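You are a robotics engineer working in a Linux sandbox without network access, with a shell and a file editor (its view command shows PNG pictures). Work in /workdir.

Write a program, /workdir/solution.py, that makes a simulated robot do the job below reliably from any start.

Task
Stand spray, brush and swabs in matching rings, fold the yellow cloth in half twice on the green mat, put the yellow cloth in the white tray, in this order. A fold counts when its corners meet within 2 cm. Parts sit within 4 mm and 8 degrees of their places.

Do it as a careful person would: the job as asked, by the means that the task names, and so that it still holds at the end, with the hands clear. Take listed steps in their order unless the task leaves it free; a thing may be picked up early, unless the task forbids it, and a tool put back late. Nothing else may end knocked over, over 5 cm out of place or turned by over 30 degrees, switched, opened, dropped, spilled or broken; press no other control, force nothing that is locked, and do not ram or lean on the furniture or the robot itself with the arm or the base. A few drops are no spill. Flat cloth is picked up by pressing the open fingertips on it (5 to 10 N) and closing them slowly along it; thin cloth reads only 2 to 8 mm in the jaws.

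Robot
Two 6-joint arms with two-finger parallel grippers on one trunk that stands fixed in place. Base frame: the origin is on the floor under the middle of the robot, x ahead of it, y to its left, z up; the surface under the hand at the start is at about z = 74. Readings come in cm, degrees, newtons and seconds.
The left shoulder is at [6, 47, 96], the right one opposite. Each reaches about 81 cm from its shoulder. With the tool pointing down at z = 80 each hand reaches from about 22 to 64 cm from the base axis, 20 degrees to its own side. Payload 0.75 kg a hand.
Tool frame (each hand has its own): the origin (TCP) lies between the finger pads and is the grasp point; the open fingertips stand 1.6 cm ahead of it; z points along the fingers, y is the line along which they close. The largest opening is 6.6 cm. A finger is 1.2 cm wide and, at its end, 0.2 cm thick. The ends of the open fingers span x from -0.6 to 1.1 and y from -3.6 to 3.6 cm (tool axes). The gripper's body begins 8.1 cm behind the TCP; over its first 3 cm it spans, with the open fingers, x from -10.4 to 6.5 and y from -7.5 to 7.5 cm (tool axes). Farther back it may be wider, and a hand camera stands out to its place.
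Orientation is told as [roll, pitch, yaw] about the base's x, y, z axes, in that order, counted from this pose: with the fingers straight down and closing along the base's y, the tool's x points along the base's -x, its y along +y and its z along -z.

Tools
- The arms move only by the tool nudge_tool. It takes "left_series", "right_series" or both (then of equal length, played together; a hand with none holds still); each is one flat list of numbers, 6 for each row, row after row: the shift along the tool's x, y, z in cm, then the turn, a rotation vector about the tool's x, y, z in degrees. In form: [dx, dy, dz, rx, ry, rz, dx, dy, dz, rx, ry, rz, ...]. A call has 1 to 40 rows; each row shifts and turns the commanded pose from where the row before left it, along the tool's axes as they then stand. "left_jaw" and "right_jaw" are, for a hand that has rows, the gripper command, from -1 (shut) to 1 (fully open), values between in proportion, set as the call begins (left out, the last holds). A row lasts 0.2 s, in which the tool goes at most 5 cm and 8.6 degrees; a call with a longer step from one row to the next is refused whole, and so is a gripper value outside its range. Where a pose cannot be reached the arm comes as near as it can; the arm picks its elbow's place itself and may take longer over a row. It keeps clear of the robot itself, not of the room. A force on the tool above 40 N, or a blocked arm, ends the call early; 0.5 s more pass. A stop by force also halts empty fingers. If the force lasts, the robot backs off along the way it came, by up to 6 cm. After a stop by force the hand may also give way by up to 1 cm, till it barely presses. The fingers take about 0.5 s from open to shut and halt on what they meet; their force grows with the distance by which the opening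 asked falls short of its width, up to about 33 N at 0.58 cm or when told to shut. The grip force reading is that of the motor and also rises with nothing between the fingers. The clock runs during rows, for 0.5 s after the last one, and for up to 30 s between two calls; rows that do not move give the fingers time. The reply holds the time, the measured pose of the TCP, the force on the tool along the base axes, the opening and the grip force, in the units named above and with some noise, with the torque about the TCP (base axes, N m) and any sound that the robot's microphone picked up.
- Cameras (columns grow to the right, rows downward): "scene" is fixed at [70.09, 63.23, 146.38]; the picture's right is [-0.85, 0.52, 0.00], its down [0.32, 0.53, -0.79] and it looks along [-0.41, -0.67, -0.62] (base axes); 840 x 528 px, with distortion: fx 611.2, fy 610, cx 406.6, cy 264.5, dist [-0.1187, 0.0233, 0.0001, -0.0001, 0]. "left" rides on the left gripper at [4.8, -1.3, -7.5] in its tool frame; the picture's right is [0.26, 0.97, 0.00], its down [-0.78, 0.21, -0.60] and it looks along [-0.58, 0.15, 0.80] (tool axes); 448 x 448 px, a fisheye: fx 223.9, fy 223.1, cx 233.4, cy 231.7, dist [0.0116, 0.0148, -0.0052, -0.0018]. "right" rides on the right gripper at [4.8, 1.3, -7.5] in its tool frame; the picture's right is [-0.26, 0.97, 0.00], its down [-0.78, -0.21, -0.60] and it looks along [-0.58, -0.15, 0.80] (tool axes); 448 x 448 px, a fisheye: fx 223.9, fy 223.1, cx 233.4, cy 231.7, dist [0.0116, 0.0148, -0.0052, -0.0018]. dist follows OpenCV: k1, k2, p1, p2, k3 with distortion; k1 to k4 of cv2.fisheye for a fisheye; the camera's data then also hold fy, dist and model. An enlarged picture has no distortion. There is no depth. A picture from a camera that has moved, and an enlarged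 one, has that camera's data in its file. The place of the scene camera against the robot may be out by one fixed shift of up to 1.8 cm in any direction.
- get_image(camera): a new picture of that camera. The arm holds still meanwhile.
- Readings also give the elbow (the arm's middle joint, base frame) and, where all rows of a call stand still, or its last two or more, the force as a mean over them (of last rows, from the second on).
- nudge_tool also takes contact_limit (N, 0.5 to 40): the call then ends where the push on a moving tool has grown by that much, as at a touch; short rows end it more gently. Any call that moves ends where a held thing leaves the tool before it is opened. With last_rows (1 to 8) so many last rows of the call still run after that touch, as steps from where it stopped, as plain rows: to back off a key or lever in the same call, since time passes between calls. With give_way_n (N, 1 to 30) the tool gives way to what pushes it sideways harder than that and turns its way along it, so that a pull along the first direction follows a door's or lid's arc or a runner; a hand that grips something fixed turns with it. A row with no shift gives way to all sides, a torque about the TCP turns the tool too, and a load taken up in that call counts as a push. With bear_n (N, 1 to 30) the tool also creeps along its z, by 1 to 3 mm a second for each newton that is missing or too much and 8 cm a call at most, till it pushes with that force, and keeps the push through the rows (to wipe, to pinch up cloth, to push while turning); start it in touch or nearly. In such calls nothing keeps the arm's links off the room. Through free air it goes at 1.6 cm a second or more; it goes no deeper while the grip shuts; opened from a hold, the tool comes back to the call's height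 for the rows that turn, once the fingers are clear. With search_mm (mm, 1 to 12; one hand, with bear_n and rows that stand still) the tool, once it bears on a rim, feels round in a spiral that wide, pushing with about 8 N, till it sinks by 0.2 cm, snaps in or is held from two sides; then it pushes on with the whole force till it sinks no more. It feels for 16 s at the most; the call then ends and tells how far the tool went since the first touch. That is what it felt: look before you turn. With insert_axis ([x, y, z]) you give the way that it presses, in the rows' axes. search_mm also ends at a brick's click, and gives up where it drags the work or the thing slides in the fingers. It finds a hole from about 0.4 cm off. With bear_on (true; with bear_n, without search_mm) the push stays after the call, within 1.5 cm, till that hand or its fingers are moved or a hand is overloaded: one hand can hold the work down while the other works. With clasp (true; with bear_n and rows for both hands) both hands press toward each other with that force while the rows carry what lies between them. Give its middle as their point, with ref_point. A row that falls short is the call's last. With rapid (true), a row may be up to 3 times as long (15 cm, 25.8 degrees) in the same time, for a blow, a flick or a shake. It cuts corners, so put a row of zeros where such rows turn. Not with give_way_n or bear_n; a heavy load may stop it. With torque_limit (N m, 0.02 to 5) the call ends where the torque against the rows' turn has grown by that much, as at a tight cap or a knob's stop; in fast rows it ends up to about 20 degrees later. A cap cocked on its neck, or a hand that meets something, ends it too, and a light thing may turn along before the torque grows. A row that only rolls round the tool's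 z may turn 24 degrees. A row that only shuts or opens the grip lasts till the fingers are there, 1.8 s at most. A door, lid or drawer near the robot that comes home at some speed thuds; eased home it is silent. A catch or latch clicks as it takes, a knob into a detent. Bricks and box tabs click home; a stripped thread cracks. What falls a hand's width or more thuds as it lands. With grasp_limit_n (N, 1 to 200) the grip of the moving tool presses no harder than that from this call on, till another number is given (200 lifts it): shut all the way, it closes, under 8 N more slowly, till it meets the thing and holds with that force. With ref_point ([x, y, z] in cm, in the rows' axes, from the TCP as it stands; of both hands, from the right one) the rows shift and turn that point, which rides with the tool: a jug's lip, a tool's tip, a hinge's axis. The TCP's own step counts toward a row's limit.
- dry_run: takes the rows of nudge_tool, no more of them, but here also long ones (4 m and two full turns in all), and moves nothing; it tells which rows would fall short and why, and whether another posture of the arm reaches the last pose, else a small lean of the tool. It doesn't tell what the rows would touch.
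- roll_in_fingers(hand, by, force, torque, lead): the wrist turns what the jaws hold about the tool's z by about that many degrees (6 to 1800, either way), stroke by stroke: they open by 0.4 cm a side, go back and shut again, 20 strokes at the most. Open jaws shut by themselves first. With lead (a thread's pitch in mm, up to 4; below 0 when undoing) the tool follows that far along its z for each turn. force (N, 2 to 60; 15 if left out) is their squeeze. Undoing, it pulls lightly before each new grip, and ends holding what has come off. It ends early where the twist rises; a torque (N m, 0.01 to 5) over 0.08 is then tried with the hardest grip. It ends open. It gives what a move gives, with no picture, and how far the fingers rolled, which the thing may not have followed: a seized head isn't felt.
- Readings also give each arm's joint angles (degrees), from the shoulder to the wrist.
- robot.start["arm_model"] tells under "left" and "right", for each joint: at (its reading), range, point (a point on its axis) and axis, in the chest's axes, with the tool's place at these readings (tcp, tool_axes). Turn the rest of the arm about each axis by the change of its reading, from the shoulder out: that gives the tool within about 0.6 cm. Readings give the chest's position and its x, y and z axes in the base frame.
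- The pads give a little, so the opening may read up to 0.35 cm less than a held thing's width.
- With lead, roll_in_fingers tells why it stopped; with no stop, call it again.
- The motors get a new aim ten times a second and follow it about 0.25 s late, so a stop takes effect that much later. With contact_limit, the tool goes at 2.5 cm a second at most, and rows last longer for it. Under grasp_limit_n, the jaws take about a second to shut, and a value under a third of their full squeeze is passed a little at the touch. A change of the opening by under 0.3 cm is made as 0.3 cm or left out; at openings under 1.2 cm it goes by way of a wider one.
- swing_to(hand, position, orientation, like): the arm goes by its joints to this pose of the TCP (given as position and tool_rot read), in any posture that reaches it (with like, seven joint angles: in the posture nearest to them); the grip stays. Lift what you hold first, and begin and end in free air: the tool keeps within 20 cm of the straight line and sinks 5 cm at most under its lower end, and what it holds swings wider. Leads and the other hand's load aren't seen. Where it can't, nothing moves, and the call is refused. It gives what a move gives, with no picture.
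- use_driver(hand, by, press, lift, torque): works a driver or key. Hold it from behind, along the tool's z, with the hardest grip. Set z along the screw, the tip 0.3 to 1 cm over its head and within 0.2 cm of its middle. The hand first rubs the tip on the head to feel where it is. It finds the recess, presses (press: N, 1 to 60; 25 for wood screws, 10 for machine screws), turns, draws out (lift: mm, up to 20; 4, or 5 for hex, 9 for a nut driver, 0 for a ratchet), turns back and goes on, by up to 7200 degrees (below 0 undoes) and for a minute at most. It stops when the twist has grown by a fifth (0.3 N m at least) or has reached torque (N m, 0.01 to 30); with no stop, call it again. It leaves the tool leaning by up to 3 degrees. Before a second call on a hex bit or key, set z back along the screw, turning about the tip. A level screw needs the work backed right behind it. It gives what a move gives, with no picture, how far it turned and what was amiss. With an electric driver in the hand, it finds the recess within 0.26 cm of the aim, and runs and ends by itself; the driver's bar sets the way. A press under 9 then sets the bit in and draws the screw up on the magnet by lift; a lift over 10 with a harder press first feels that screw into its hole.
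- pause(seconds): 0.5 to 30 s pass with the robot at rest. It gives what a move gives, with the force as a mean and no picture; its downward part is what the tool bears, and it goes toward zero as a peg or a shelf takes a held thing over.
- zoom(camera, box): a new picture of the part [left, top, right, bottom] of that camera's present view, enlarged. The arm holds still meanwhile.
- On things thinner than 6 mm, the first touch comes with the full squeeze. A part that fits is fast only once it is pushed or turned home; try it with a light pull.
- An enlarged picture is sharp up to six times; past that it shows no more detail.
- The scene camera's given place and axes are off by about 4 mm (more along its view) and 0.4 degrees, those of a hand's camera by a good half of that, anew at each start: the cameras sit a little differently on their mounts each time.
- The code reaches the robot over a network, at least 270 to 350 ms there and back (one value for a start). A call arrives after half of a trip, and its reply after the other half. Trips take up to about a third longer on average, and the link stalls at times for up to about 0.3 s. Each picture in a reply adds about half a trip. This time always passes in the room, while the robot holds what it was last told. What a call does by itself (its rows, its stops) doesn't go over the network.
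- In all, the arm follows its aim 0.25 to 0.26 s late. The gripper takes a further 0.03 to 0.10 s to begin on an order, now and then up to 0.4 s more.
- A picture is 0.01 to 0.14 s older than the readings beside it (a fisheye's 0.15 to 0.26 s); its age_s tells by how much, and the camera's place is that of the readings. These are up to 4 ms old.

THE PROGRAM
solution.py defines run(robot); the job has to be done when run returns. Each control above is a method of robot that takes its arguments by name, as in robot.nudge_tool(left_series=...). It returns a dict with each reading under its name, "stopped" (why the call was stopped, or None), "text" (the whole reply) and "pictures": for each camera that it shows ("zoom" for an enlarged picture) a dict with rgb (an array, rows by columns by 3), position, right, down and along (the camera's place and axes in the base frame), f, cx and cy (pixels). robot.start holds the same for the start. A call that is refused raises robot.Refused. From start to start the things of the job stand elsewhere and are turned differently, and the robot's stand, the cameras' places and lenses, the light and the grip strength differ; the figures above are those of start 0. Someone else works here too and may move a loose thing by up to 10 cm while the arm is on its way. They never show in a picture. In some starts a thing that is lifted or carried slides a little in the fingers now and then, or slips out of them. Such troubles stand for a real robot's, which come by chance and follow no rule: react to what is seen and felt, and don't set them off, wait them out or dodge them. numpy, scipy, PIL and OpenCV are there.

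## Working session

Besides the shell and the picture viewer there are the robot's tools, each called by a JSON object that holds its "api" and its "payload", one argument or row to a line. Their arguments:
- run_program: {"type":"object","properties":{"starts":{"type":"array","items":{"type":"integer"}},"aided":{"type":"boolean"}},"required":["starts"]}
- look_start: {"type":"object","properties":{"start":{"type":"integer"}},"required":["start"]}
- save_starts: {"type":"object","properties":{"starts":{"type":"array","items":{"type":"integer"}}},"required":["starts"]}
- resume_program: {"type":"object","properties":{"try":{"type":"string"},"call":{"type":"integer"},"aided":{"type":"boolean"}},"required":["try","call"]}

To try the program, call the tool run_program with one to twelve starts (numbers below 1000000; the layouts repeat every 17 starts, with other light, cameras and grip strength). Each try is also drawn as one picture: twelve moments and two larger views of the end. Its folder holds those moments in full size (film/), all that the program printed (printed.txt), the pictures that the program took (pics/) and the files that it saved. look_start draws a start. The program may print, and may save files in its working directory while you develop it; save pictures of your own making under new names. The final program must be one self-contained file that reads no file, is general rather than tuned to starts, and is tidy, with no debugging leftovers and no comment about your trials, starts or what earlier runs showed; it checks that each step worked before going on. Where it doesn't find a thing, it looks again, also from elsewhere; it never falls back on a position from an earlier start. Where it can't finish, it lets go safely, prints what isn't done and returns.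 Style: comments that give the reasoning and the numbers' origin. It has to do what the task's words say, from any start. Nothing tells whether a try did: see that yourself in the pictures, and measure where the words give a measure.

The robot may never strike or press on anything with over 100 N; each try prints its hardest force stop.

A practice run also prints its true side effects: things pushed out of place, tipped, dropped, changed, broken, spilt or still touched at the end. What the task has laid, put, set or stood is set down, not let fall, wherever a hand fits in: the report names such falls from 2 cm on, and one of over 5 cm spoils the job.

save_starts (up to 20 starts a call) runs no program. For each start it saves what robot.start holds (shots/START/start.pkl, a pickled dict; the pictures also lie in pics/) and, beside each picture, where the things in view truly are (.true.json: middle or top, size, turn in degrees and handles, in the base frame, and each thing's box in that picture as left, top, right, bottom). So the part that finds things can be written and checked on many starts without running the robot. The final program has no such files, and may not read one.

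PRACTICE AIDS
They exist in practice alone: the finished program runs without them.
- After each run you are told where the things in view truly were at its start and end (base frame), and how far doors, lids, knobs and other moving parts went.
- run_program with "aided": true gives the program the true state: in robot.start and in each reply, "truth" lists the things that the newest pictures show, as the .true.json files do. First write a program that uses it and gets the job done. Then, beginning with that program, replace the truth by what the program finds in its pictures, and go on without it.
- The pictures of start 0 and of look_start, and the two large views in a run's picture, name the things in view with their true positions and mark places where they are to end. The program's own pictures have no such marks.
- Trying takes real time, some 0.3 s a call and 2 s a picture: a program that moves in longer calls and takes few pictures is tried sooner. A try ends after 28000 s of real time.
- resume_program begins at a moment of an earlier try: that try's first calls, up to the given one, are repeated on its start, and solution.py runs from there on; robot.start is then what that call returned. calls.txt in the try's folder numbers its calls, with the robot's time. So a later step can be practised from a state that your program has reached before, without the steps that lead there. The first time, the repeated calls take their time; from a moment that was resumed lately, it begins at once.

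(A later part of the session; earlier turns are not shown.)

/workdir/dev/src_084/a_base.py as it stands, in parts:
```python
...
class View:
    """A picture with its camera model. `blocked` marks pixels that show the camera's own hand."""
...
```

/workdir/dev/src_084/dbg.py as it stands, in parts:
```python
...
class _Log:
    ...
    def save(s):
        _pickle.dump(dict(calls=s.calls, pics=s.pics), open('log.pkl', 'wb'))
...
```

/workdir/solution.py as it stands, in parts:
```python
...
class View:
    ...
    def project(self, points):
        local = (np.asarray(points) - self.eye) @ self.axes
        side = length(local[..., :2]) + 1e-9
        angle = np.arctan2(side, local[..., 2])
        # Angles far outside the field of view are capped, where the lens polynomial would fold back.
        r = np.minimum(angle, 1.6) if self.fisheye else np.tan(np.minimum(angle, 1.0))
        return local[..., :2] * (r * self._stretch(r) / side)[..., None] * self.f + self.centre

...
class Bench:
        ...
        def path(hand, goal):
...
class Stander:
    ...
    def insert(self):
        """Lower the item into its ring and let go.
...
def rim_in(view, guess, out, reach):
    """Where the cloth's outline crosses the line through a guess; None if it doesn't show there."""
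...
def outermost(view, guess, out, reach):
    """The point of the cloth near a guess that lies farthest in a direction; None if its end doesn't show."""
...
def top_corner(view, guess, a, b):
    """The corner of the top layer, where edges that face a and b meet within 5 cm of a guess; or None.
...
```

```bash
cd /workdir; python3 - <<'E'
from PIL import Image
fs=['runs/092_start100188/dbg_119_lip.png','runs/092_start100188/dbg_139_lip.png','runs/092_start100199/dbg_121_lip.png','runs/092_start100199/dbg_141_lip.png','runs/092_start100188/dbg_143_lip.png','runs/092_start100199/dbg_145_lip.png']
ims=[Image.open(f).resize((520,520)) for f in fs]
W=Image.new('RGB',(1560,1040))
for i,m in enumerate(ims): W.paste(m,((i%3)*520,(i//3)*520))
W.save('/tmp/a.png')
E
grep -h " lips left" runs/08[4-9]_*/out.txt runs/09*_*/out.txt | awk '{print}' | sed 's/.*lips left//' | head -150 | awk '{gsub(/[\[\]]/," "); if ($2<-1.5) print $1,$2,$3}' | tr '\n' ';'
```

```text
-1.2 -2.4 0.7;-0.8 -2.6 0.5;-1.4 -2.7 0.9;-0.8 -2.7 0.4;-0.7 -2.8 0.1;-1.4 -2.6 1.1;-0.9 -2.6 0.6;0.4 -5.4 -0.3;-1. -2.7 0.5;-1.6 -2.5 1.1;-0.9 -2.8 0.2;-0.8 -2.7 0.4;-1. -2.6 0.6;-0.8 -2.5 0.4;-1.6 -2.5 1.;0.2 -5.3 -0.2;0.4 -5.5 -0.3;-0.8 -2.7 0.1;-0.6 -2.7 0.1;-0.9 -2.5 0.4;-0.6 -2.9 0.;-1. -2.7 0.4;-0.8 -2.6 0.4;-0.7 -2.8 0.1;-0.8 -2.6 0.1;-0.9 -2.7 0.4;-0.7 -2.6 0.3;-1. -2.3 0.5;-0.8 -2.7 0.4;-1.6 -2.7 1.;0.1 -5.5 -0.3;-0.9 -5.4 -0.;-0.8 -2.5 0.4;-0.9 -2.6 0.4;-0.7 -2.8 0.1;-0.9 -2.7 0.4;-1. -2.7 0.6;-0.9 -2.9 0.4;-1.4 -2.7 0.9;-0.6 -2.7 0.;-1. -2.6 0.6;-2. -2.6 1.4;-0.8 -2.7 0.2;-0.8 -2.9 0.;-0.8 -2.7 0.4;-1.3 -2.6 0.9;-0.6 -2.6 0.2;-0.8 -2.8 -1.;-0.9 -2.6 0.4;-0.8 -2.6 0.4;-0.7 -3. 0.2;-0.8 -2.5 0.6;
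```

View /tmp/a.png

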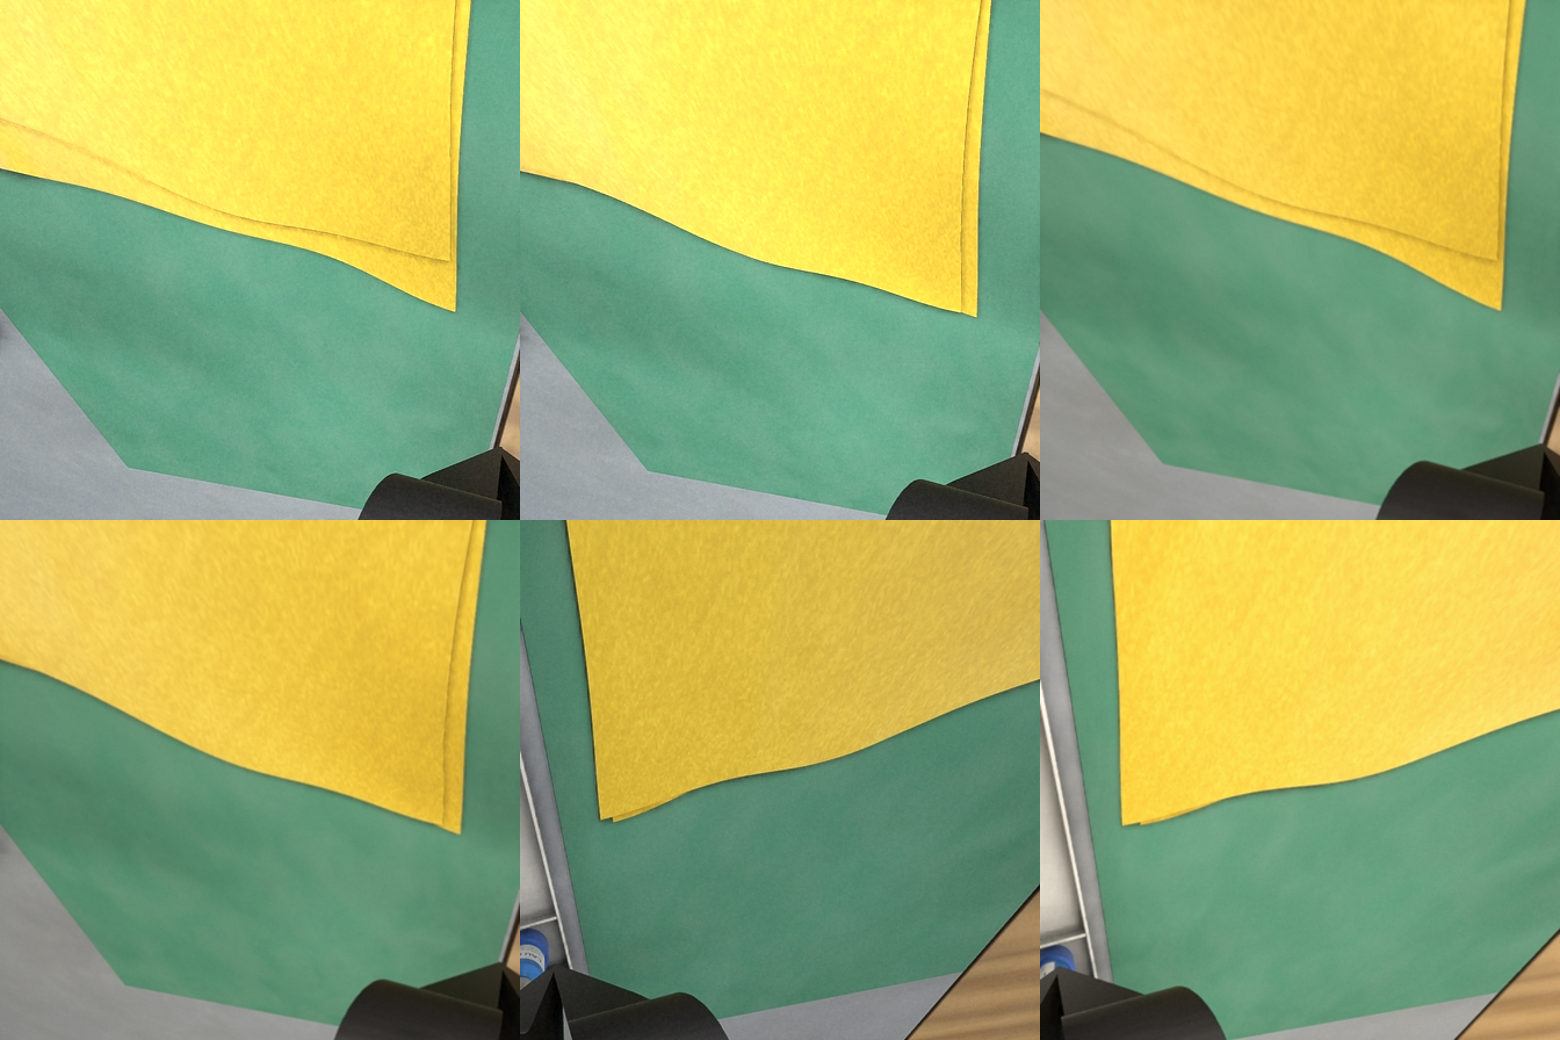

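```bash
cd /workdir; cat dev/kk.py | head -40; ls runs/092_start100188 | grep keep | tr '\n' ' '; cat src/dbg.py | head -70
```

```text
import pickle,sys,numpy as np
from PIL import Image
ims=[]
for f in sys.argv[3:]:
    f,_,k=f.partition(':')
    v=pickle.load(open(f,'rb'))['views'][int(k or 0)]
    m=Image.fromarray(v['rgb']); h=int(sys.argv[2]); ims.append(m.resize((int(m.width*h/m.height),h),Image.LANCZOS))
W=Image.new('RGB',(sum(m.width for m in ims),h)); x=0
for m in ims: W.paste(m,(x,0)); x+=m.width
W.save(sys.argv[1])
keep_034_home.pkl keep_036_home.pkl keep_062_home.pkl keep_064_home.pkl keep_090_home.pkl keep_092_home.pkl keep_096_see.pkl keep_099_hover1_left.pkl keep_099_hover1_right.pkl keep_116_see.pkl keep_119_lip_left.pkl keep_123_lip_right.pkl keep_136_see.pkl keep_139_lip_left.pkl keep_143_lip_right.pkl keep_150_hover_right.pkl keep_162_top.pkl keep_165_top.pkl keep_168_top.pkl keep_179_top.pkl keep_190_top.pkl keep_195_see.pkl keep_201_hover_right.pkl keep_223_well.pkl keep_226_top.pkl keep_229_home.pkl keep_231_home.pkl keep_233_home.pkl keep_235_home.pkl keep_237_home.pkl keep_239_home.pkl import os as _os, re as _re, pickle as _pickle
from PIL import Image as _Image
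np.set_printoptions(precision=2, suppress=True, linewidth=200)
_m = _re.findall(r'start(\d+)', _os.getcwd())
START = int(_m[0]) if _m else -1
VAR = START // 17
class _Log:
    def __init__(s): s.f = open('out.txt', 'w') if _m else None; s.calls = []; s.n = 0; s.pics = []; s.truth = {}; s.clock = 0; s.ims = []
    def wrap(s, robot):
        log = s
        class W:
            def __getattr__(w, k):
                a = getattr(robot, k)
                if k in ('start', 'Refused'): return a
                def f(**kw):
                    r = a(**kw); log.n += 1; log.clock = r.get('clock', log.clock); log.see(r); return r
                return f
        s.see(robot.start); return W()
    def see(s, r):
        for t in r.get('truth') or []: s.truth[t['name'] + ('_top' if 'top' in t else '')] = t
    def call(s, rig, aims, reply, options):
        s.calls.append(dict(n=s.n, opt=dict(options), stopped=reply['stopped'], clock=reply['clock'], **{h.name: dict(aim=h.aim, read=h.read, joints=reply[h.name + '_joint angles'], slack=h.slack, moved=h in aims, gap=h.opening, F=reply[h.name + '_wrist_force']) for h in rig.hands}))
        extra = [l for l in reply['text'].split('\n') if l and not _re.match('(clock|left_|right_|chest|left joints|right joints|truth)', l)]
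        extra = [l for l in extra if "stops so far" not in l]
        if extra or reply["stopped"]: P('   text:', reply['stopped'], extra)
    def picture(s, rig, hand, view):
        s.pics.append(dict(n=s.n, cam=hand.name if hand else 'scene', off=(hand.shift, hand.rotation, hand.read[0]) if hand else rig.scene_error, pose=hand.pose if hand else None, gap=hand.opening if hand else None))
    drawing = False
    def edges(s, view, points, seen, good, first):
        if first: s.e = []
        s.e.append((view, points, seen, good))
    def draw(s, H):
        s.cov = np.linalg.inv(H)
        if not s.drawing: return
        last = s.e[-len(s.e) // 7:]
        for view in {id(e[0]): e[0] for e in last}.values():
            U = np.concatenate([view.project(e[1]) for e in last if e[0] is view]); S = np.concatenate([e[2] for e in last if e[0] is view]); G = np.concatenate([e[3] for e in last if e[0] is view])
            if not S.any(): continue
            a = np.maximum(U[S].min(0) - 15, 0).astype(int); b = np.minimum(U[S].max(0) + 15, view.size).astype(int); z = 300 / max(b - a)
            m = cv2.resize(view.rgb[a[1]:b[1], a[0]:b[0]], None, fx=z, fy=z, interpolation=cv2.INTER_CUBIC)
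            for u, sn, g in zip(U, S, G): cv2.circle(m, tuple(((u - a + .5) * z).astype(int).tolist()), 1, (0, 255, 0) if g else (255, 0, 255) if sn else (255, 255, 0), -1)
            s.k = getattr(s, 'k', 0) + 1; cv2.putText(m, str(s.n), (2, 12), 0, .45, (255, 255, 0)); s.image(m, '%03d' % s.k)
    def keep(s, tag, *views, **extra):
        if _m: _pickle.dump(dict(views=[{k: v for k, v in w.__dict__.items() if k != 'smooth'} for w in views], truth=s.truth.get('yellow cloth'), **extra), open(f'keep_{s.n:03d}_{tag}.pkl', 'wb'))
    def save(s):
        _pickle.dump(dict(calls=s.calls, pics=s.pics), open('log.pkl', 'wb'))
    def image(s, m, tag=''):
        if _m: _Image.fromarray(m).save(f'dbg_{s.n:03d}_{tag}.png')
        else: s.ims.append(m)
LOG = _Log()
def P(*a): print(f'#{LOG.n} t={LOG.clock:.0f}', *a, file=LOG.f, flush=True)
def SHOW(tag, *hands):
    for h in hands:
        p, R = h.pose; P(tag, h.name[0], p, Rotation.from_matrix(R @ FINGERS_DOWN).as_euler('xyz', degrees=True).round(1), 'gap', h.opening, 'lag', h.aim[0] - h.read[0], 'F', LOG.calls[-1][h.name]['F'])
def TRUE(name):
    t = LOG.truth.get(name); return None if t is None else (t.get('own_corners') or (t.get('centre'), t.get('tilt')))

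def SHOWMISS(poses):
    P('  miss', *[x for h, p in poses.items() for x in (h.name[0], p[0] - h.pose[0], turn_vector(p[1] @ h.pose[1].T).round(1))])
NAMES = dict(spray='screen spray', brush='dust brush', swabs='swab tube')
```

```bash
cd /workdir; cat src/a_base.py; cat > /tmp/t.py <<'E'
import sys,pickle,numpy as np
sys.path.insert(0,'/workdir')
import solution as S
def load(f,k=0):
    d=pickle.load(open(f,'rb')); v=S.View.__new__(S.View); v.__dict__.update(d['views'][k]); return d,v
d,v=load('runs/092_start100188/keep_119_lip_left.pkl')
print(v.__dict__.keys())
E
python3 /tmp/t.py
```

```text
import copy
import re
from itertools import product

import cv2
import numpy as np
from scipy.spatial import cKDTree
from scipy.spatial.transform import Rotation

# Lengths are in cm and angles in degrees throughout. A pose is a pair (point, 3 x 3 axes).
UP = np.array([0.0, 0.0, 1.0])
FINGERS_DOWN = np.diag([-1.0, 1.0, -1.0])   # the tool's axes at roll = pitch = yaw = 0
TABLE = 74.0                                # the world's heights are counted from the table top
MAT_TOP, MAT_SIZE = TABLE + 0.2, 41.6       # measured on the mat
MAT_COLOUR = np.array([0.65, 1.0, 0.8])     # its red, green and blue in neutral light


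class Trouble(Exception):
    """A step could not be finished; the message says which."""


# ---------------------------------------------------------------- geometry

def unit(v):
    return v / (np.linalg.norm(v, axis=-1, keepdims=True) + 1e-12)


def length(v):
    return np.linalg.norm(v, axis=-1)


def turn(vector):
    return Rotation.from_rotvec(vector, degrees=True).as_matrix()


def turn_vector(matrix):
    return Rotation.from_matrix(matrix).as_rotvec(degrees=True)


def turn_between(a, b):
    """The shortest turn that takes direction a to direction b."""
    return turn(unit(np.cross(a, b)) * np.degrees(np.arccos(np.clip(unit(a) @ unit(b), -1, 1))))


def across(axis, toward):
    """The direction square to an axis that lies nearest to another direction."""
    return unit(toward - (toward @ axis) * axis)


def heading(angle):
    return np.array([np.cos(np.radians(angle)), np.sin(np.radians(angle)), 0.0])


def bearing(v):
    return np.degrees(np.arctan2(v[1], v[0]))


def wrap(angle):
    return (angle + 180) % 360 - 180


def at_height(point, z):
    return np.array([point[0], point[1], z], float)


def level(vector):
    return at_height(vector, 0)


def tool_axes(yaw, lean=0.0, toward=None):
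    """Fingers down, turned by yaw, their tips then leant toward a bearing (the yaw if none is given)."""
    toward = yaw if toward is None else toward
    return turn(heading(toward - 90) * lean) @ turn(UP * yaw) @ FINGERS_DOWN


def blend(a, b, share):
    """The pose that lies a share of the way from pose a to pose b."""
    return a[0] + share * (b[0] - a[0]), turn(share * turn_vector(b[1] @ a[1].T)) @ a[1]


# ---------------------------------------------------------------- cameras

class View:
    """A picture with its camera model. `blocked` marks pixels that show the camera's own hand."""

    def __init__(self, picture, gains=None):
        self.rgb = picture["rgb"] if gains is None else np.clip(picture["rgb"] * gains + 0.5, 0, 255).astype(np.uint8)
        self.eye = np.array(picture["position"], float)
        axes = np.array([picture["right"], picture["down"], picture["along"]], float).T
        self.axes = Rotation.from_matrix(axes).as_matrix()
        self.f = np.array([picture["f"], picture.get("fy", picture["f"])], float)
        self.centre = np.array([picture["cx"], picture["cy"]], float)
        self.fisheye = picture.get("model") == "fisheye"
        self.dist = np.array(picture.get("dist", [0.0] * 5), float)
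        self.size = np.array(self.rgb.shape[1::-1])
        self.blocked = np.zeros(self.rgb.shape[:2], np.uint8)
        self.smooth = cv2.GaussianBlur(self.rgb.astype(np.float32), (0, 0), 0.7)

    def moved(self, shift, rotation, about):
        view = copy.copy(self)
        view.eye = about + rotation @ (self.eye - about) + shift
        view.axes = rotation @ self.axes
        return view

    def _stretch(self, r):
        """The lens model's radial factor (OpenCV's; the tangential terms are under 0.1 px)."""
        k, r2 = self.dist, r * r
        if self.fisheye:
            return 1 + r2 * (k[0] + r2 * (k[1] + r2 * (k[2] + r2 * k[3])))
        return 1 + r2 * (k[0] + r2 * k[1])

    def project(self, points):
        local = (np.asarray(points) - self.eye) @ self.axes
        side = length(local[..., :2]) + 1e-9
        angle = np.arctan2(side, local[..., 2])
        # Angles far outside the field of view are capped, where the lens polynomial would fold back.
        r = np.minimum(angle, 1.6) if self.fisheye else np.tan(np.minimum(angle, 1.0))
        return local[..., :2] * (r * self._stretch(r) / side)[..., None] * self.f + self.centre

    def rays(self, pixels):
        xy = (np.asarray(pixels, float) - self.centre) / self.f
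        r = seen = length(xy) + 1e-9
        for _ in range(8):
            r = seen / self._stretch(r)
        angle = r if self.fisheye else np.arctan(r)
        local = np.concatenate([xy * (np.sin(angle) / seen)[..., None], np.cos(angle)[..., None]], -1)
        return local @ self.axes.T

    def on_level(self, pixels, z):
        rays = self.rays(pixels)
        return self.eye + rays * ((z - self.eye[2]) / np.minimum(rays[..., 2], -1e-3))[..., None]

    def sample(self, image, pixels):
        """Bilinear samples of an image, of this picture's size, at pixels of any shape."""
        flat = np.asarray(pixels, np.float32).reshape(-1, 2)
        # remap wants a map of under 32767 pixels a side, so the list is folded into rows.
        rows = np.resize(flat, (len(flat) // 256 + 1, 256, 2)) if len(flat) else np.zeros((1, 256, 2), np.float32)
        values = cv2.remap(np.asarray(image, np.float32), rows[..., 0], rows[..., 1], cv2.INTER_LINEAR)
        return values.reshape(rows.shape[0] * 256, -1)[:len(flat)].reshape(pixels.shape[:-1] + image.shape[2:])

    def shows(self, points):
        pixels = self.project(points)
        inside = ((pixels > 3) & (pixels < self.size - 4)).all(-1)
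        column, row = np.moveaxis(np.clip(pixels, 0, self.size - 1).astype(int), -1, 0)
        return inside & (self.blocked[row, column] == 0)

    def block(self, points, margin=0):
        """Mark the convex hull of some points as hidden, on a copy of the mask."""
        hull = cv2.convexHull(np.clip(self.project(points), -3000, 3000).astype(np.int32))
        self.blocked = cv2.fillConvexPoly(self.blocked.copy(), hull, 1)
        if margin:
            cv2.polylines(self.blocked, [hull], True, 1, 2 * int(margin))

    def colours(self, points):
        """The colours seen at some points, with the grain smoothed."""
        return self.sample(self.smooth, self.project(points))


def hsv(rgb):
    values = np.asarray(rgb, np.float32).reshape(-1, 1, 3) / 255
    return np.moveaxis((cv2.cvtColor(values, cv2.COLOR_RGB2HSV) if len(values) else values).reshape(rgb.shape), -1, 0)


def white_balance(rgb):
    """Gains that halve a camera's colour cast, going by the mat; None if that hardly shows in the picture.

    Taking out the whole cast would tint the cloth where it is overexposed.
    """
    colours = rgb[rgb[..., 1] > 80].astype(float)
    ratios = colours / colours[:, 1:2]
    # Under a cast, red against green is 0.55 to 0.77 on the mat and 0.88 or more on the table.
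    ratios = ratios[(ratios[:, 0] < 0.82) & (ratios[:, 2] < 0.95)]
    return np.sqrt(MAT_COLOUR / np.median(ratios, 0)) if len(ratios) > 3000 else None


def is_green(rgb):
    """The mat has hue 137 to 162 and saturation 0.3 to 0.45; the table's saturation is under 0.18."""
    hue, saturation, value = hsv(rgb)
    return (hue > 115) & (hue < 180) & (saturation > 0.22) & (value > 0.22)


def is_yellow(rgb):
    """The cloth has hue 42 to 61 and saturation 0.45 to 0.76; wood lies under hue 38."""
    hue, saturation, value = hsv(rgb)
    return (hue > 38) & (hue < 75) & (saturation > 0.3) & (value > 0.4)


dict_keys(['rgb', 'eye', 'axes', 'f', 'centre', 'fisheye', 'dist', 'size', 'blocked'])
```

```bash
cd /workdir; cat > /tmp/t.py <<'E'
import sys,pickle,numpy as np,cv2
sys.path.insert(0,'/workdir')
import solution as S
from solution import *
def load(f,k=0):
    d=pickle.load(open(f,'rb')); v=S.View.__new__(S.View); v.__dict__.update(d['views'][k]); v.smooth=cv2.GaussianBlur(v.rgb.astype(np.float32),(0,0),0.7); return d,v
for f in ['runs/092_start100188/keep_119_lip_left.pkl','runs/092_start100188/keep_139_lip_left.pkl','runs/092_start100199/keep_121_lip_left.pkl','runs/092_start100199/keep_141_lip_left.pkl']:
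    d,v=load(f); c,out,away=d['corner'],d['out'],d['away']
    top=top_corner(v,c-away*1.5,out,away)
    T=np.array(d['truth']['own_corners'])
    print(f,'corner',c,'top',top,'truth',T[[0,3]], v.project(top))
    for off in (0,):
        g=top-away*2+out*0.5
        print(' rim', rim_in(v,g,out,1.5), 'outermost', outermost(v,c,out+away,3))
E
python3 /tmp/t.py; python3 - <<'E'
from PIL import Image
import glob
fs=sorted(glob.glob('/workdir/runs/092_start100188/dbg_*map.png'))[:3]+sorted(glob.glob('/workdir/runs/092_start100199/dbg_*map.png'))[:3]
print(fs)
W=Image.new('RGB',(1083,722))
for i,f in enumerate(fs): W.paste(Image.open(f),((i%3)*361,(i//3)*361))
W.save('/tmp/a.png')
E
```

```text
runs/092_start100188/keep_119_lip_left.pkl corner [43.51 22.37 74.6 ] top [41.3  22.99 74.6 ] truth [[43.8 23.5 74.3]
 [41.  22.7 74.5]] [389.61 226.05]
 rim [39.3  23.06 74.6 ] outermost [44.01 23.67 74.6 ]
runs/092_start100188/keep_139_lip_left.pkl corner [43.51 22.37 74.6 ] top [44.11 22.42 74.6 ] truth [[43.8 23.5 74.3]
 [43.8 22.2 74.5]] [380.18 270.04]
 rim [42.11 23.47 74.6 ] outermost [44.06 23.57 74.6 ]
runs/092_start100199/keep_121_lip_left.pkl corner [43.91 21.33 74.6 ] top [41.53 22.39 74.6 ] truth [[44.  23.1 74.3]
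 [41.3 22.4 74.5]] [394.59 226.41]
 rim [39.54 22.6  74.6 ] outermost [44.21 22.98 74.6 ]
runs/092_start100199/keep_141_lip_left.pkl corner [43.91 21.33 74.6 ] top [43.97 21.57 74.6 ] truth [[44.  23.1 74.3]
 [43.8 21.7 74.5]] [380.85 263.71]
 rim [42.03 22.87 74.6 ] outermost [44.16 22.98 74.6 ]
['/workdir/runs/092_start100188/dbg_096_map.png', '/workdir/runs/092_start100188/dbg_116_map.png', '/workdir/runs/092_start100188/dbg_136_map.png', '/workdir/runs/092_start100199/dbg_098_map.png', '/workdir/runs/092_start100199/dbg_118_map.png', '/workdir/runs/092_start100199/dbg_138_map.png']
```

View /tmp/a.png

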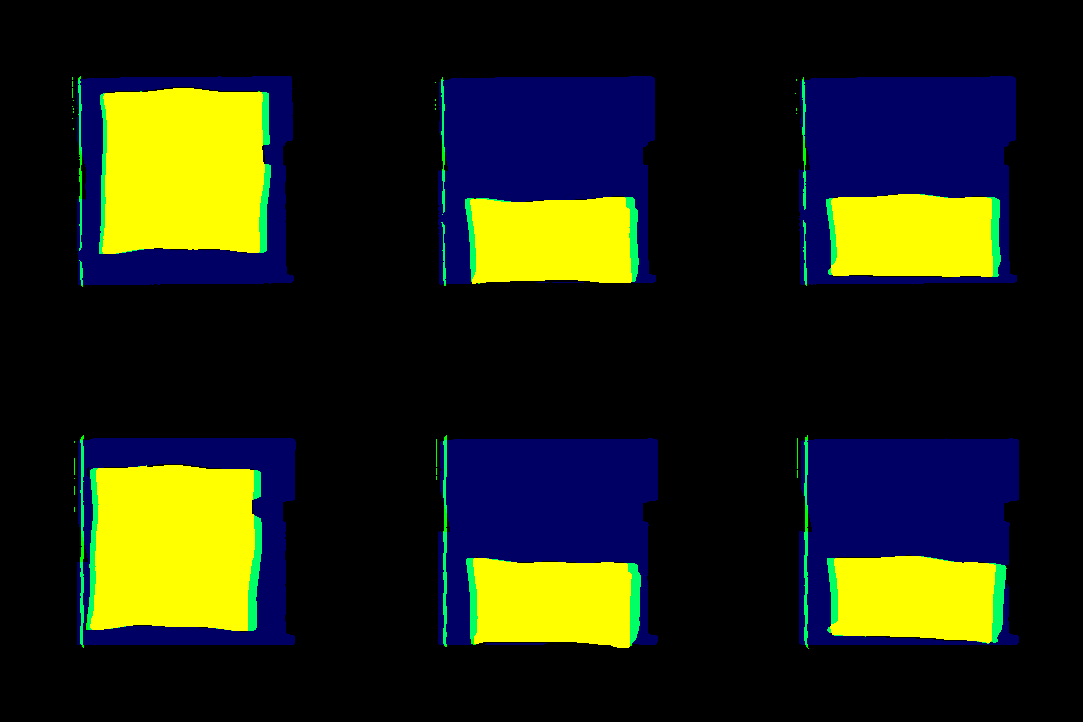

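```bash
cd /workdir; cat src/b_rig.py; cat src/e_bench.py
```

```text
# ---------------------------------------------------------------- the robot

FULL_OPENING = 6.6
TIP = 1.6            # the fingertips stand this far ahead of the TCP
# Friction lets each joint rest anywhere within so many degrees of its aim (measured with small steps).
DEAD_BAND = np.array([0.14, 1.05, 0.42, 0.12, 0.23, 0.12])
# How far the joints' zero marks (degrees) and the arm's base (cm) may be off, and how well one look places the hand.
OFFSET_SPREAD = np.array([1, 1, 1, 3, 3, 3, 0.5, 0.5, 0.5])
LOOK_SPREAD = np.repeat([0.25, 0.7], 3)
SAG = 0.033          # degrees that the shoulder hangs lower for each further cm of reach (measured)


def finger_corners(opening, side):
    """Corners of one finger in the tool frame: a wedge that widens from its tip to 5.2 by 2.7 cm."""
    levels = ((TIP, 0.6, 0.0, 0.3), (-3.5, 2.7, 0.0, 2.7), (-8.1, 2.3, 0.0, 2.7))
    return np.array([[x, side * (opening / 2 + y), z]
                     for z, half, *faces in levels for x in (-half, half) for y in faces])


class Hand:
    """One hand: its readings, its arm's geometry, and how far it truly lies from where it is read.

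    Most of that error comes from the joints' zero marks, which are off by a few degrees. These offsets are
    learnt from what the hand's camera sees. The rest is kept as it is from one look to the next.
    """

    def __init__(self, name, start):
        self.name = name
        self.side = 1 if name == "left" else -1
        model = start["arm_model"][name]
        chain = np.array([model["point"][k] for k in (1, 3, 5)] + [model["tcp"]], float)
        self.shoulder = start["chest position"] + chain[0] @ start["chest axes"]
        self.upper_arm, self.forearm, self.wrist_to_tcp = length(np.diff(chain, axis=0))
        self.offsets, self.rest = np.zeros(9), np.zeros(6)   # of six joints and the arm's base; a shift and a turn
        self.knowledge, self.evidence = np.diag(OFFSET_SPREAD ** -2), np.zeros(9)   # their normal equations
        self.slack = np.zeros(6)   # where each joint's aim lies in its dead band
        self.first_posture = list(start[name + "_joint angles"])
        self.note(start)
        self.anchor()

    def note(self, reply):
        angles = Rotation.from_euler("xyz", reply[self.name + "_tool_rot"], degrees=True)
        self.read = np.array(reply[self.name + "_position"], float), angles.as_matrix() @ FINGERS_DOWN
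        self.opening = reply[self.name + "_finger_gap"]
        self.correct()

    def influence(self, read):
        return np.c_[self.jacobian(read), np.eye(6, 3)]

    def error(self, read):
        """The shift, and the turn about the TCP, from a read pose to the true one."""
        error = self.influence(read) @ self.offsets + self.rest
        return error[:3], turn(error[3:])

    def correct(self, shift=np.zeros(3), rotation=np.eye(3), learn=False):
        """Move the true pose. With `learn`, all of it has been measured, and it tells about the joints."""
        influence, known = self.influence(self.read), self.error(self.read)
        self.shift, self.rotation = known[0] + shift, rotation @ known[1]
        self.pose = self.read[0] + self.shift, self.rotation @ self.read[1]
        error = np.r_[self.shift, turn_vector(self.rotation)]
        if learn:
            weighted = influence.T / LOOK_SPREAD ** 2
            self.knowledge, self.evidence = self.knowledge + weighted @ influence, self.evidence + weighted @ error
            self.offsets = np.linalg.solve(self.knowledge, self.evidence)
        self.rest = error - influence @ self.offsets

    def as_read(self, pose):
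        shift, rotation = self.shift, self.rotation
        for _ in range(2):
            shift, rotation = self.error((pose[0] - shift, rotation.T @ pose[1]))
        return pose[0] - shift, rotation.T @ pose[1]

    def elbow_and_wrist(self, read):
        wrist = read[0] - self.wrist_to_tcp * read[1][:, 2]
        span = wrist - self.shoulder
        along = (length(span) + (self.upper_arm ** 2 - self.forearm ** 2) / length(span)) / 2
        rise = np.sqrt(max(self.upper_arm ** 2 - along ** 2, 4.0))
        return self.shoulder + along * unit(span) + rise * across(unit(span), UP), wrist

    def spans(self, elbow, wrist, spare):
        """Whether the arm has so many cm of its length left. The shoulder's range ends 8.8 degrees above level."""
        return (length(wrist - self.shoulder) < self.upper_arm + self.forearm - spare
                and unit(elbow - self.shoulder)[2] > np.sin(np.radians(10)))

    def within_reach(self, pose, pivot=np.zeros(3)):
        """A pose, leant about a point of the tool away from the shoulder as far as reach asks for."""
        point, hinge = pose[0] + pose[1] @ pivot, heading(bearing(pose[0] - self.shoulder) - 90)
        for lean in range(60):
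            axes = turn(hinge * lean) @ pose[1]
            leant = point - axes @ pivot, axes
            if self.spans(*self.elbow_and_wrist(self.as_read(leant)), 2.0):
                break
        return leant

    def reaches(self, pose):
        """Whether the arm takes a pose with something to spare at each of its limits."""
        read = self.as_read(pose)
        elbow, wrist = self.elbow_and_wrist(read)
        _, closing, fingers = read[1].T
        # The last joint's turn, counted on from that of an upright tool so that it doesn't wrap round.
        upright, hinge = wrap(bearing(wrist - self.shoulder) - bearing(closing) + 90), np.cross(wrist - elbow, fingers)
        roll = upright + wrap(np.degrees(np.arctan2(np.cross(hinge, closing) @ fingers, hinge @ closing)) - upright)
        # That joint ends at 175 degrees. A wrist that is straight, or bent the other way, spins the forearm.
        return (self.spans(elbow, wrist, 1.2) and abs(roll) < 169
                and unit(wrist - elbow) @ fingers < np.cos(np.radians(20))
                and unit(hinge) @ unit(np.cross(UP, wrist - self.shoulder)) > np.cos(np.radians(120)))

    def jacobian(self, read):
        """How the tool shifts and turns for one degree of each of the six joints."""
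        elbow, wrist = self.elbow_and_wrist(read)
        hinge, forearm, tool = unit(np.cross(UP, wrist - self.shoulder)), unit(wrist - elbow), read[1][:, 2]
        axes = np.array([UP, hinge, hinge, forearm, unit(np.cross(forearm, tool)), tool])
        pivots = np.array([self.shoulder, self.shoulder, elbow, wrist, wrist, wrist])
        return np.c_[np.radians(np.cross(axes, read[0] - pivots)), axes].T

    def joint_steps(self, start, end):
        """The joints' steps between two near poses (damped, for a stretched arm)."""
        jacobian = self.jacobian(end)
        step = np.r_[end[0] - start[0], turn_vector(end[1] @ start[1].T)]
        return np.linalg.solve(jacobian.T @ jacobian + 1e-4 * np.eye(6), jacobian.T @ step)

    def aim_for(self, read):
        """The command under which the arm, with its present slack, rests at a pose."""
        lag = self.slack.copy()
        lag[1] -= SAG * (length((read[0] - self.shoulder)[:2]) - 30)
        step = self.jacobian(read) @ lag
        return read[0] + step[:3], turn(step[3:]) @ read[1]

    def lead(self, start, end):
        """The command for a short step: each joint that has to move is aimed across its dead band first."""
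        # The factor lets a step of a tenth of the band ask for all of it, yet ignores the readings' noise.
        self.slack = np.clip(self.slack + 20 * self.joint_steps(start, end), -DEAD_BAND, DEAD_BAND)
        return self.aim_for(end)

    def anchor(self):
        """Count further steps from where the hand has got to."""
        self.goal, self.aim = self.read, self.aim_for(self.read)


def steps_between(starts, ends, step, angle):
    """Several hands' moves, cut into as many equal steps as the longest needs."""
    count = max(max(length(b[0] - a[0]) / step, length(turn_vector(b[1] @ a[1].T)) / angle, 1)
                for a, b in zip(starts, ends))
    count = int(np.ceil(count))
    return [[blend(a, b, (k + 1) / count) for a, b in zip(starts, ends)] for k in range(count)]


class Rig:
    """The robot's controls, in true poses."""

    def __init__(self, robot):
        self.robot = robot
        self.left, self.right = self.hands = Hand("left", robot.start), Hand("right", robot.start)
        self.scene_error = np.zeros(3), np.eye(3)
        self.gains = {}   # each camera's white balance

    def play(self, hands, stages, jaws=None, hold=0, **options):
        """Lead the commanded poses through stages (one pose a hand). Returns why it was stopped, or None."""
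        aims = [[hand.aim for hand in hands]]
        for stage in stages:
            aims += steps_between(aims[-1], stage, 4.9, 8.4)   # the limits of a row
        aims += aims[-1:] * hold
        rows = np.array([[np.r_[(b[0] - a[0]) @ a[1], turn_vector(a[1].T @ b[1])] for a, b in zip(*pair)]
                         for pair in zip(aims, aims[1:])]).round(4)
        for hand, opening in (jaws or {}).items():
            options[hand.name + "_jaw"] = float(np.clip(2 * opening / FULL_OPENING - 1, -1, 1))
        for first in range(0, len(rows), 40):
            series = {hand.name + "_series": rows[first:first + 40, k].ravel().tolist() for k, hand in enumerate(hands)}
            reply = self.robot.nudge_tool(**series, **options)
            for hand in self.hands:
                hand.note(reply)
            # A row that is out of reach is the call's last, and a stop makes the measured pose the commanded one.
            short = re.search(r"as far as the arm can: row (\d+)", reply["text"])
            for hand, aim in zip(hands, aims[min(first + (int(short[1]) if short else 40), len(rows))]):
                hand.aim = aim
                if reply["stopped"]:
                    hand.goal, hand.aim, hand.slack = hand.read, hand.read, np.zeros(6)
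            LOG.call(self, hands, reply, options)  # dbg
            if short or reply["stopped"]:
                break
        return reply["stopped"]

    def move(self, paths, step=3.0, pressing=False, **options):
        """Take hands through lists of true poses, `step` cm to a row of 0.2 s.

        With `pressing`, what a hand falls short is kept as a push, and the next move goes on from the goal.
        """
        hands = list(paths)
        last, stages = [hand.goal for hand in hands], []
        for poses in zip(*paths.values()):
            for reads in steps_between(last, [hand.as_read(pose) for hand, pose in zip(hands, poses)], step, 6.5):
                stages.append([hand.lead(a, b) for hand, a, b in zip(hands, last, reads)])
                last = reads
        for hand, goal in zip(hands, last):
            hand.goal = goal
        stopped = self.play(hands, stages, **options)
        if not (pressing or stopped):
            for hand in hands:
                hand.anchor()
        return stopped

    def stay(self, hands, rows, **options):
        return self.play(hands, [[hand.aim for hand in hands]], hold=rows - 1, **options)

    def push(self, shifts, rows, **options):
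        """Shift the commands of hands that touch something, so that they keep their push."""
        self.play(list(shifts), [[(hand.aim[0] + shift * (k + 1) / rows, hand.aim[1]) for hand, shift in shifts.items()]
                                 for k in range(rows)], **options)

    def ease(self, hands):
        """Take a push back without moving."""
        for hand in hands:
            hand.goal = hand.read
        self.move({hand: [hand.pose] for hand in hands}, hold=1)

    def unwind(self, hand, pose):
        """Go to a pose by the joints, into the posture of the start: for an arm that has run into its limits."""
        point, axes = hand.as_read(pose)
        angles = Rotation.from_matrix(axes @ FINGERS_DOWN).as_euler("xyz", degrees=True)
        hand.note(self.robot.swing_to(hand=hand.name, position=point.tolist(), orientation=angles.tolist(),
                                      like=hand.first_posture))
        hand.goal, hand.aim, hand.slack = hand.read, hand.read, np.zeros(6)

    def look(self, hand=None, box=None):
        """A picture from a hand's camera or the scene camera, whole or enlarged, in its true place."""
        camera = hand.name if hand else "scene"
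        if box is None:
            picture = self.robot.get_image(camera=camera)["pictures"][camera]
        else:
            picture = self.robot.zoom(camera=camera, box=box)["pictures"]["zoom"]
        if self.gains.get(camera) is None:
            self.gains[camera] = white_balance(picture["rgb"])
        view = View(picture, self.gains[camera])
        LOG.picture(self, hand, view)  # dbg
        if hand is None:
            return view.moved(*self.scene_error, view.eye)
        view = view.moved(hand.shift, hand.rotation, hand.read[0])
        point, axes = hand.pose
        for side in (1, -1):
            corners = finger_corners(hand.opening, side)
            # Points along all chords, since a fisheye bends the finger's edges.
            chords = corners[:, None, None] + np.linspace(0, 1, 5)[:, None] * (corners - corners[:, None])[:, :, None]
            chords = chords.reshape(-1, 3)
            view.block(point + chords[chords[:, 2] > -6] @ axes.T, margin=0.02 * view.f[0])
        if view.fisheye:
            pixels = np.dstack(np.meshgrid(*map(np.arange, view.size)))
            # The lens shows 61 degrees to each side, and the gripper's body fills what looks backward.
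            rays = view.rays(pixels)
            view.blocked |= (rays @ view.axes[:, 2] < np.cos(np.radians(61))) | (rays @ axes[:, 2] < 0.1)
        return view

    def enlarge(self, hand, whole, points, margin):
        """An enlarged picture of some points, with a margin in cm; `whole` is the camera's present view."""
        pixels = whole.project(points)
        middle = (pixels.min(0) + pixels.max(0)) / 2
        half = np.ptp(pixels, axis=0) / 2 + margin * whole.f / length(np.mean(points, 0) - whole.eye)
        half = whole.size * np.clip((half / whole.size).max(), 1 / 12, 1 / 3)   # sharp up to six times
        middle = np.clip(middle, half, whole.size - half)
        return self.look(hand, [int(x) for x in np.r_[middle - half, middle + half]])


# ---------------------------------------------------------------- what is known of the bench

TRAVEL = TABLE + 16.5   # at this height of the TCP the whole hand clears the standing spray
GOOD_FIT = 0.55         # a right fit has 0.7 and more of its outline on edges, a wrong one under 0.5
# From one posture to the next a hand's error changes by up to 5 degrees, and a fit finds its way over 2.
TILTS = sorted((np.array([x, y]) for x in (0, 3, -3) for y in (0, 2.5, -2.5, 5, -5)), key=length)


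class Bench:
    """Where the mat, the tray and the loose items were last seen, and the ways to look for them."""

    def __init__(self, robot):
        self.rig = Rig(robot)
        self.left, self.right = self.rig.hands
        self.mat = self.tray = None
        self.places = {}     # (foot, axis) of each item that isn't in its ring
        self.filled = []     # the items that are

    def locate(self, hand):
        """Correct a hand's pose by what its camera sees of the mat; returns the corrected view."""
        view, about = self.rig.look(hand), hand.pose[0]
        near, far = (register(view, self.mat, about, spread) for spread in ((0.4, 1.5), (1.0, 4.0)))
        # A large correction needs much of the border to bear it out; 100 points take two sides or more.
        shift, rotation, count = far if far[2] > max(1.15 * near[2], 100) else near
        P('locate', hand.name, shift, turn_vector(rotation), 'FAR' * (count != near[2]), count)  # dbg
        if count < 60:
            return view
        hand.correct(shift, rotation, learn=count > 100)
        return view.moved(shift, rotation, about)

    def survey(self):
        """Find the mat, and calibrate all three cameras on it."""
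        scene = self.rig.look()
        self.mat = find_mat(scene)
        if self.mat is None:
            # The arms may hide it: with the hands apart, any of the cameras will do.
            self.rig.move({hand: [(np.array([32, 22 * hand.side, TABLE + 30]), tool_axes(0))] for hand in self.rig.hands})
            scene = self.rig.look()
            self.mat = find_mat(scene) or find_mat(self.rig.look(self.left)) or find_mat(self.rig.look(self.right))
        if self.mat is None:
            raise Trouble("the green mat was not found")
        self.rig.move({hand: [(self.mat.middle + [-10, 13 * hand.side, 18], tool_axes(0))] for hand in self.rig.hands},
                      step=4.5, hold=1)
        errors = [register(self.rig.look(hand), self.mat, hand.pose[0], (2.0, 5.0)) for hand in self.rig.hands]
        if min(count for _, _, count in errors) < 60:
            raise Trouble("the hands' cameras don't show the green mat")
        # The arms know the base frame better than the scene camera does, so the mat is placed by them.
        common = at_height((errors[0][0] + errors[1][0]) / 2, 0)
        self.mat = Mat(self.mat.middle - common, self.mat.yaw)
        for hand, (shift, rotation, _) in zip(self.rig.hands, errors):
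            hand.correct(shift - common, rotation, learn=True)
        P('survey', [e[2] for e in errors], self.left.offsets, self.right.offsets)  # dbg
        self.rig.scene_error = register(scene, self.mat, scene.eye, (2.0, 0.5))[:2]
        P('mat', self.mat.middle, self.mat.yaw, self.left.shift, self.right.shift)  # dbg

    def parked(self, hand):
        """A pose beside the mat's near corner, out of the other hand's way."""
        return self.mat.middle + [-15, 28 * hand.side, 22], tool_axes(0)

    def park(self, *hands):
        """Take some hands, or both, out of the way."""
        if self.mat:
            self.travel({hand: self.parked(hand) for hand in hands or self.rig.hands}, step=4.0)

    def travel(self, poses, **options):
        """Take hands to poses by way of the travelling height."""
        def path(hand, goal):
            start, end = (hand.within_reach((at_height(pose[0], max(pose[0][2], TRAVEL)), pose[1]))
                          for pose in (hand.pose, goal))
            point, axes = blend(start, end, 0.5)
            # The shorter way round may lead through the end of the last joint; then take the other.
            twists = [wrap(bearing(pose[1][:, 1]) - 90 - bearing(pose[0] - hand.shoulder))
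                      for pose in (start, (point, axes), end)]
            if abs(twists[1] - (twists[0] + twists[2]) / 2) > 90:
                axes = axes @ turn(UP * 180)
            return [start, (point, axes), end, goal]

        stopped = self.rig.move({hand: path(hand, goal) for hand, goal in poses.items()}, hold=1, **options)
        stuck = [hand for hand, goal in poses.items() if length(hand.pose[0] - goal[0]) > 5]
        if stuck and not stopped:
            P('STUCK', [h.name for h in stuck])  # dbg
            for hand in stuck:
                self.rig.unwind(hand, self.parked(hand))
            self.rig.move({hand: path(hand, goal) for hand, goal in poses.items()}, hold=1, **options)

    def overview(self, spot):
        """Views of a spot from the right hand, above and in front of it, and from the scene camera."""
        hand = self.right
        yaw = bearing(spot - hand.shoulder)
        self.travel({hand: (at_height(spot, TABLE + 19) - heading(yaw) * 9, tool_axes(yaw, 25))},
                    jaws={hand: FULL_OPENING}, step=4.0)
        return [self.locate(hand), self.rig.look()]

    def overviews(self):
        """One overview after another: beyond the tray, from aside (one item may hide another), of the well, all round."""
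        spot = self.beyond_tray()
        for offset in ((0, 0), (4, 13), (-16, 0), (4, -13), (-14, 14), (-14, -14), (0, 0)):
            yield self.overview(spot + np.r_[offset, 0])

    def work_area(self, reach=80):
        """The table, from the mat's near edge on, as far as the right hand reaches."""
        grid = table_grid(self.right.shoulder, reach, 0.4)
        grid = grid[length(grid - at_height(self.right.shoulder, TABLE)) < reach]
        return grid[grid[:, 0] > self.mat.middle[0] - MAT_SIZE / 2]

    def find_tray(self):
        if not any(self.see_tray(views) for views in self.overviews()):
            raise Trouble("the white tray was not found")

    def see_tray(self, views):
        """Follow the tray in the first view, the right hand's, or else look for it anew in all.

        Tells whether it was seen. If so, the hand's pose and that view are corrected by it.
        """
        def guesses():
            yield self.tray
            yield find_tray(views, self.work_area(), self.filled)

        about, fits = self.right.pose[0], []
        for guess, tilt in ((guess, tilt) for guess in guesses() if guess for tilt in TILTS):
            fits.append(guess.fitted(views[0], about, tilt))
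            if fits[-1][-1] > 0.72:
                break
        tray, shift, rotation, fit = max(fits, key=lambda fitted: fitted[-1], default=(None, None, None, 0))
        if tray: P('tray', len(fits), tray.foot[:2], round(tray.yaw, 1), round(fit, 2), 'hand', shift[2].round(2), turn_vector(rotation)[:2].round(1), TRUE('white tray'))  # dbg
        if fit > GOOD_FIT:
            self.tray, views[0] = tray, views[0].moved(shift, rotation, about)
            self.right.correct(shift, rotation)
        return fit > GOOD_FIT

    def beyond_tray(self):
        """The spot from which the rings and the things behind them show in one picture."""
        self.tray = self.tray or find_tray([self.rig.look()], self.work_area(), self.filled)
        if self.tray is None:
            return self.mat.middle + [8, -MAT_SIZE * 0.8, 0]   # the right arm's own part of the table
        return self.tray.foot + heading(self.tray.yaw) * 8

    def see_items(self, views):
        """Note where the loose items stand, on the table or in the tray's well; those not seen are forgotten."""
        grid = self.work_area()
        grid = grid[length(grid - self.tray.foot) < 40]
        grid = np.r_[grid[~self.tray.holds(grid, 0.5)], table_grid(self.tray.well, 7, 0.4) + UP * (TRAY_FLOOR - TABLE)]
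        self.places = {}
        # Both views together leave the least doubt, but the two cameras may disagree by more than a thing's radius.
        for some in (views, views[:1]):
            for item in ITEMS:
                foot = None if item in self.filled or item in self.places else find_standing(some, item, grid)
                if foot is not None:
                    foot, _, fit = fit_item(views[:1], item, foot, UP, (1, 1, 0.3), 0.1, 0.8)
                    P('found', item.name, foot, len(some), round(fit, 2), TRUE(NAMES[item.name]))  # dbg
                    if fit > GOOD_FIT:
                        self.places[item] = foot, UP

    def see_fallen(self, view, item):
        """Note where an item lies if it has fallen over: it is sought in a view, and measured from right above."""
        hand, grid = self.right, self.work_area(73)   # farther out, the hand can't get above it
        for solid in self.tray.solids():   # the rings have the items' colours
            view.block(solid)
        guesses = find_fallen(view, item, grid[length(grid - self.tray.foot) < 40])
        LOG.keep('far', view, item=item.name, thing=LOG.truth.get(NAMES[item.name]))  # dbg
        if guesses:
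            middle = guesses[0][1] + guesses[0][2] * item.height / 2
            yaw = bearing(middle - hand.shoulder)
            self.travel({hand: hand.within_reach((at_height(middle, TRAVEL) + heading(yaw) * 3, tool_axes(yaw)))})
            views = [self.locate(hand)]
            self.see_tray(views)
            close = self.rig.enlarge(hand, views[0], [middle], 9)
            foot, axis, fit = fit_fallen(close, item, middle)
            LOG.keep('fallen', close, views[0], item=item.name, middle=middle, thing=LOG.truth.get(NAMES[item.name])); P('FALLEN', item.name, round(fit, 2), foot is not None and (foot + axis * item.height / 2, axis), TRUE(NAMES[item.name]))  # dbg
            if fit > 0.78:   # a ring or a standing item reaches 0.72
                self.places[item] = self.grounded(close, item, foot, axis)

    def grounded(self, view, item, foot, axis):
        """A view tells a fallen item's height only to 1 cm: one that seems to lie about flat is laid flat."""
        ends = foot + np.outer([0, item.body], axis)
        flat = item.radius + (TRAY_FLOOR if self.tray.holds(ends[0]) else MAT_TOP if self.mat.holds(ends[0]) else TABLE)
        if ends[:, 2].max() > flat + 1.2:
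            return foot, axis
        foot, top = view.on_level(view.project(ends), flat)
        return (foot + top - unit(top - foot) * item.body) / 2, unit(top - foot)

    def solids(self, but=None):
        """Points on the rings and on the items, a list for each."""
        return self.tray.solids() + [item.surface(*place) for item, place in self.places.items() if item is not but]

    def obstacles(self, but=None):
        return np.concatenate(self.solids(but))
```

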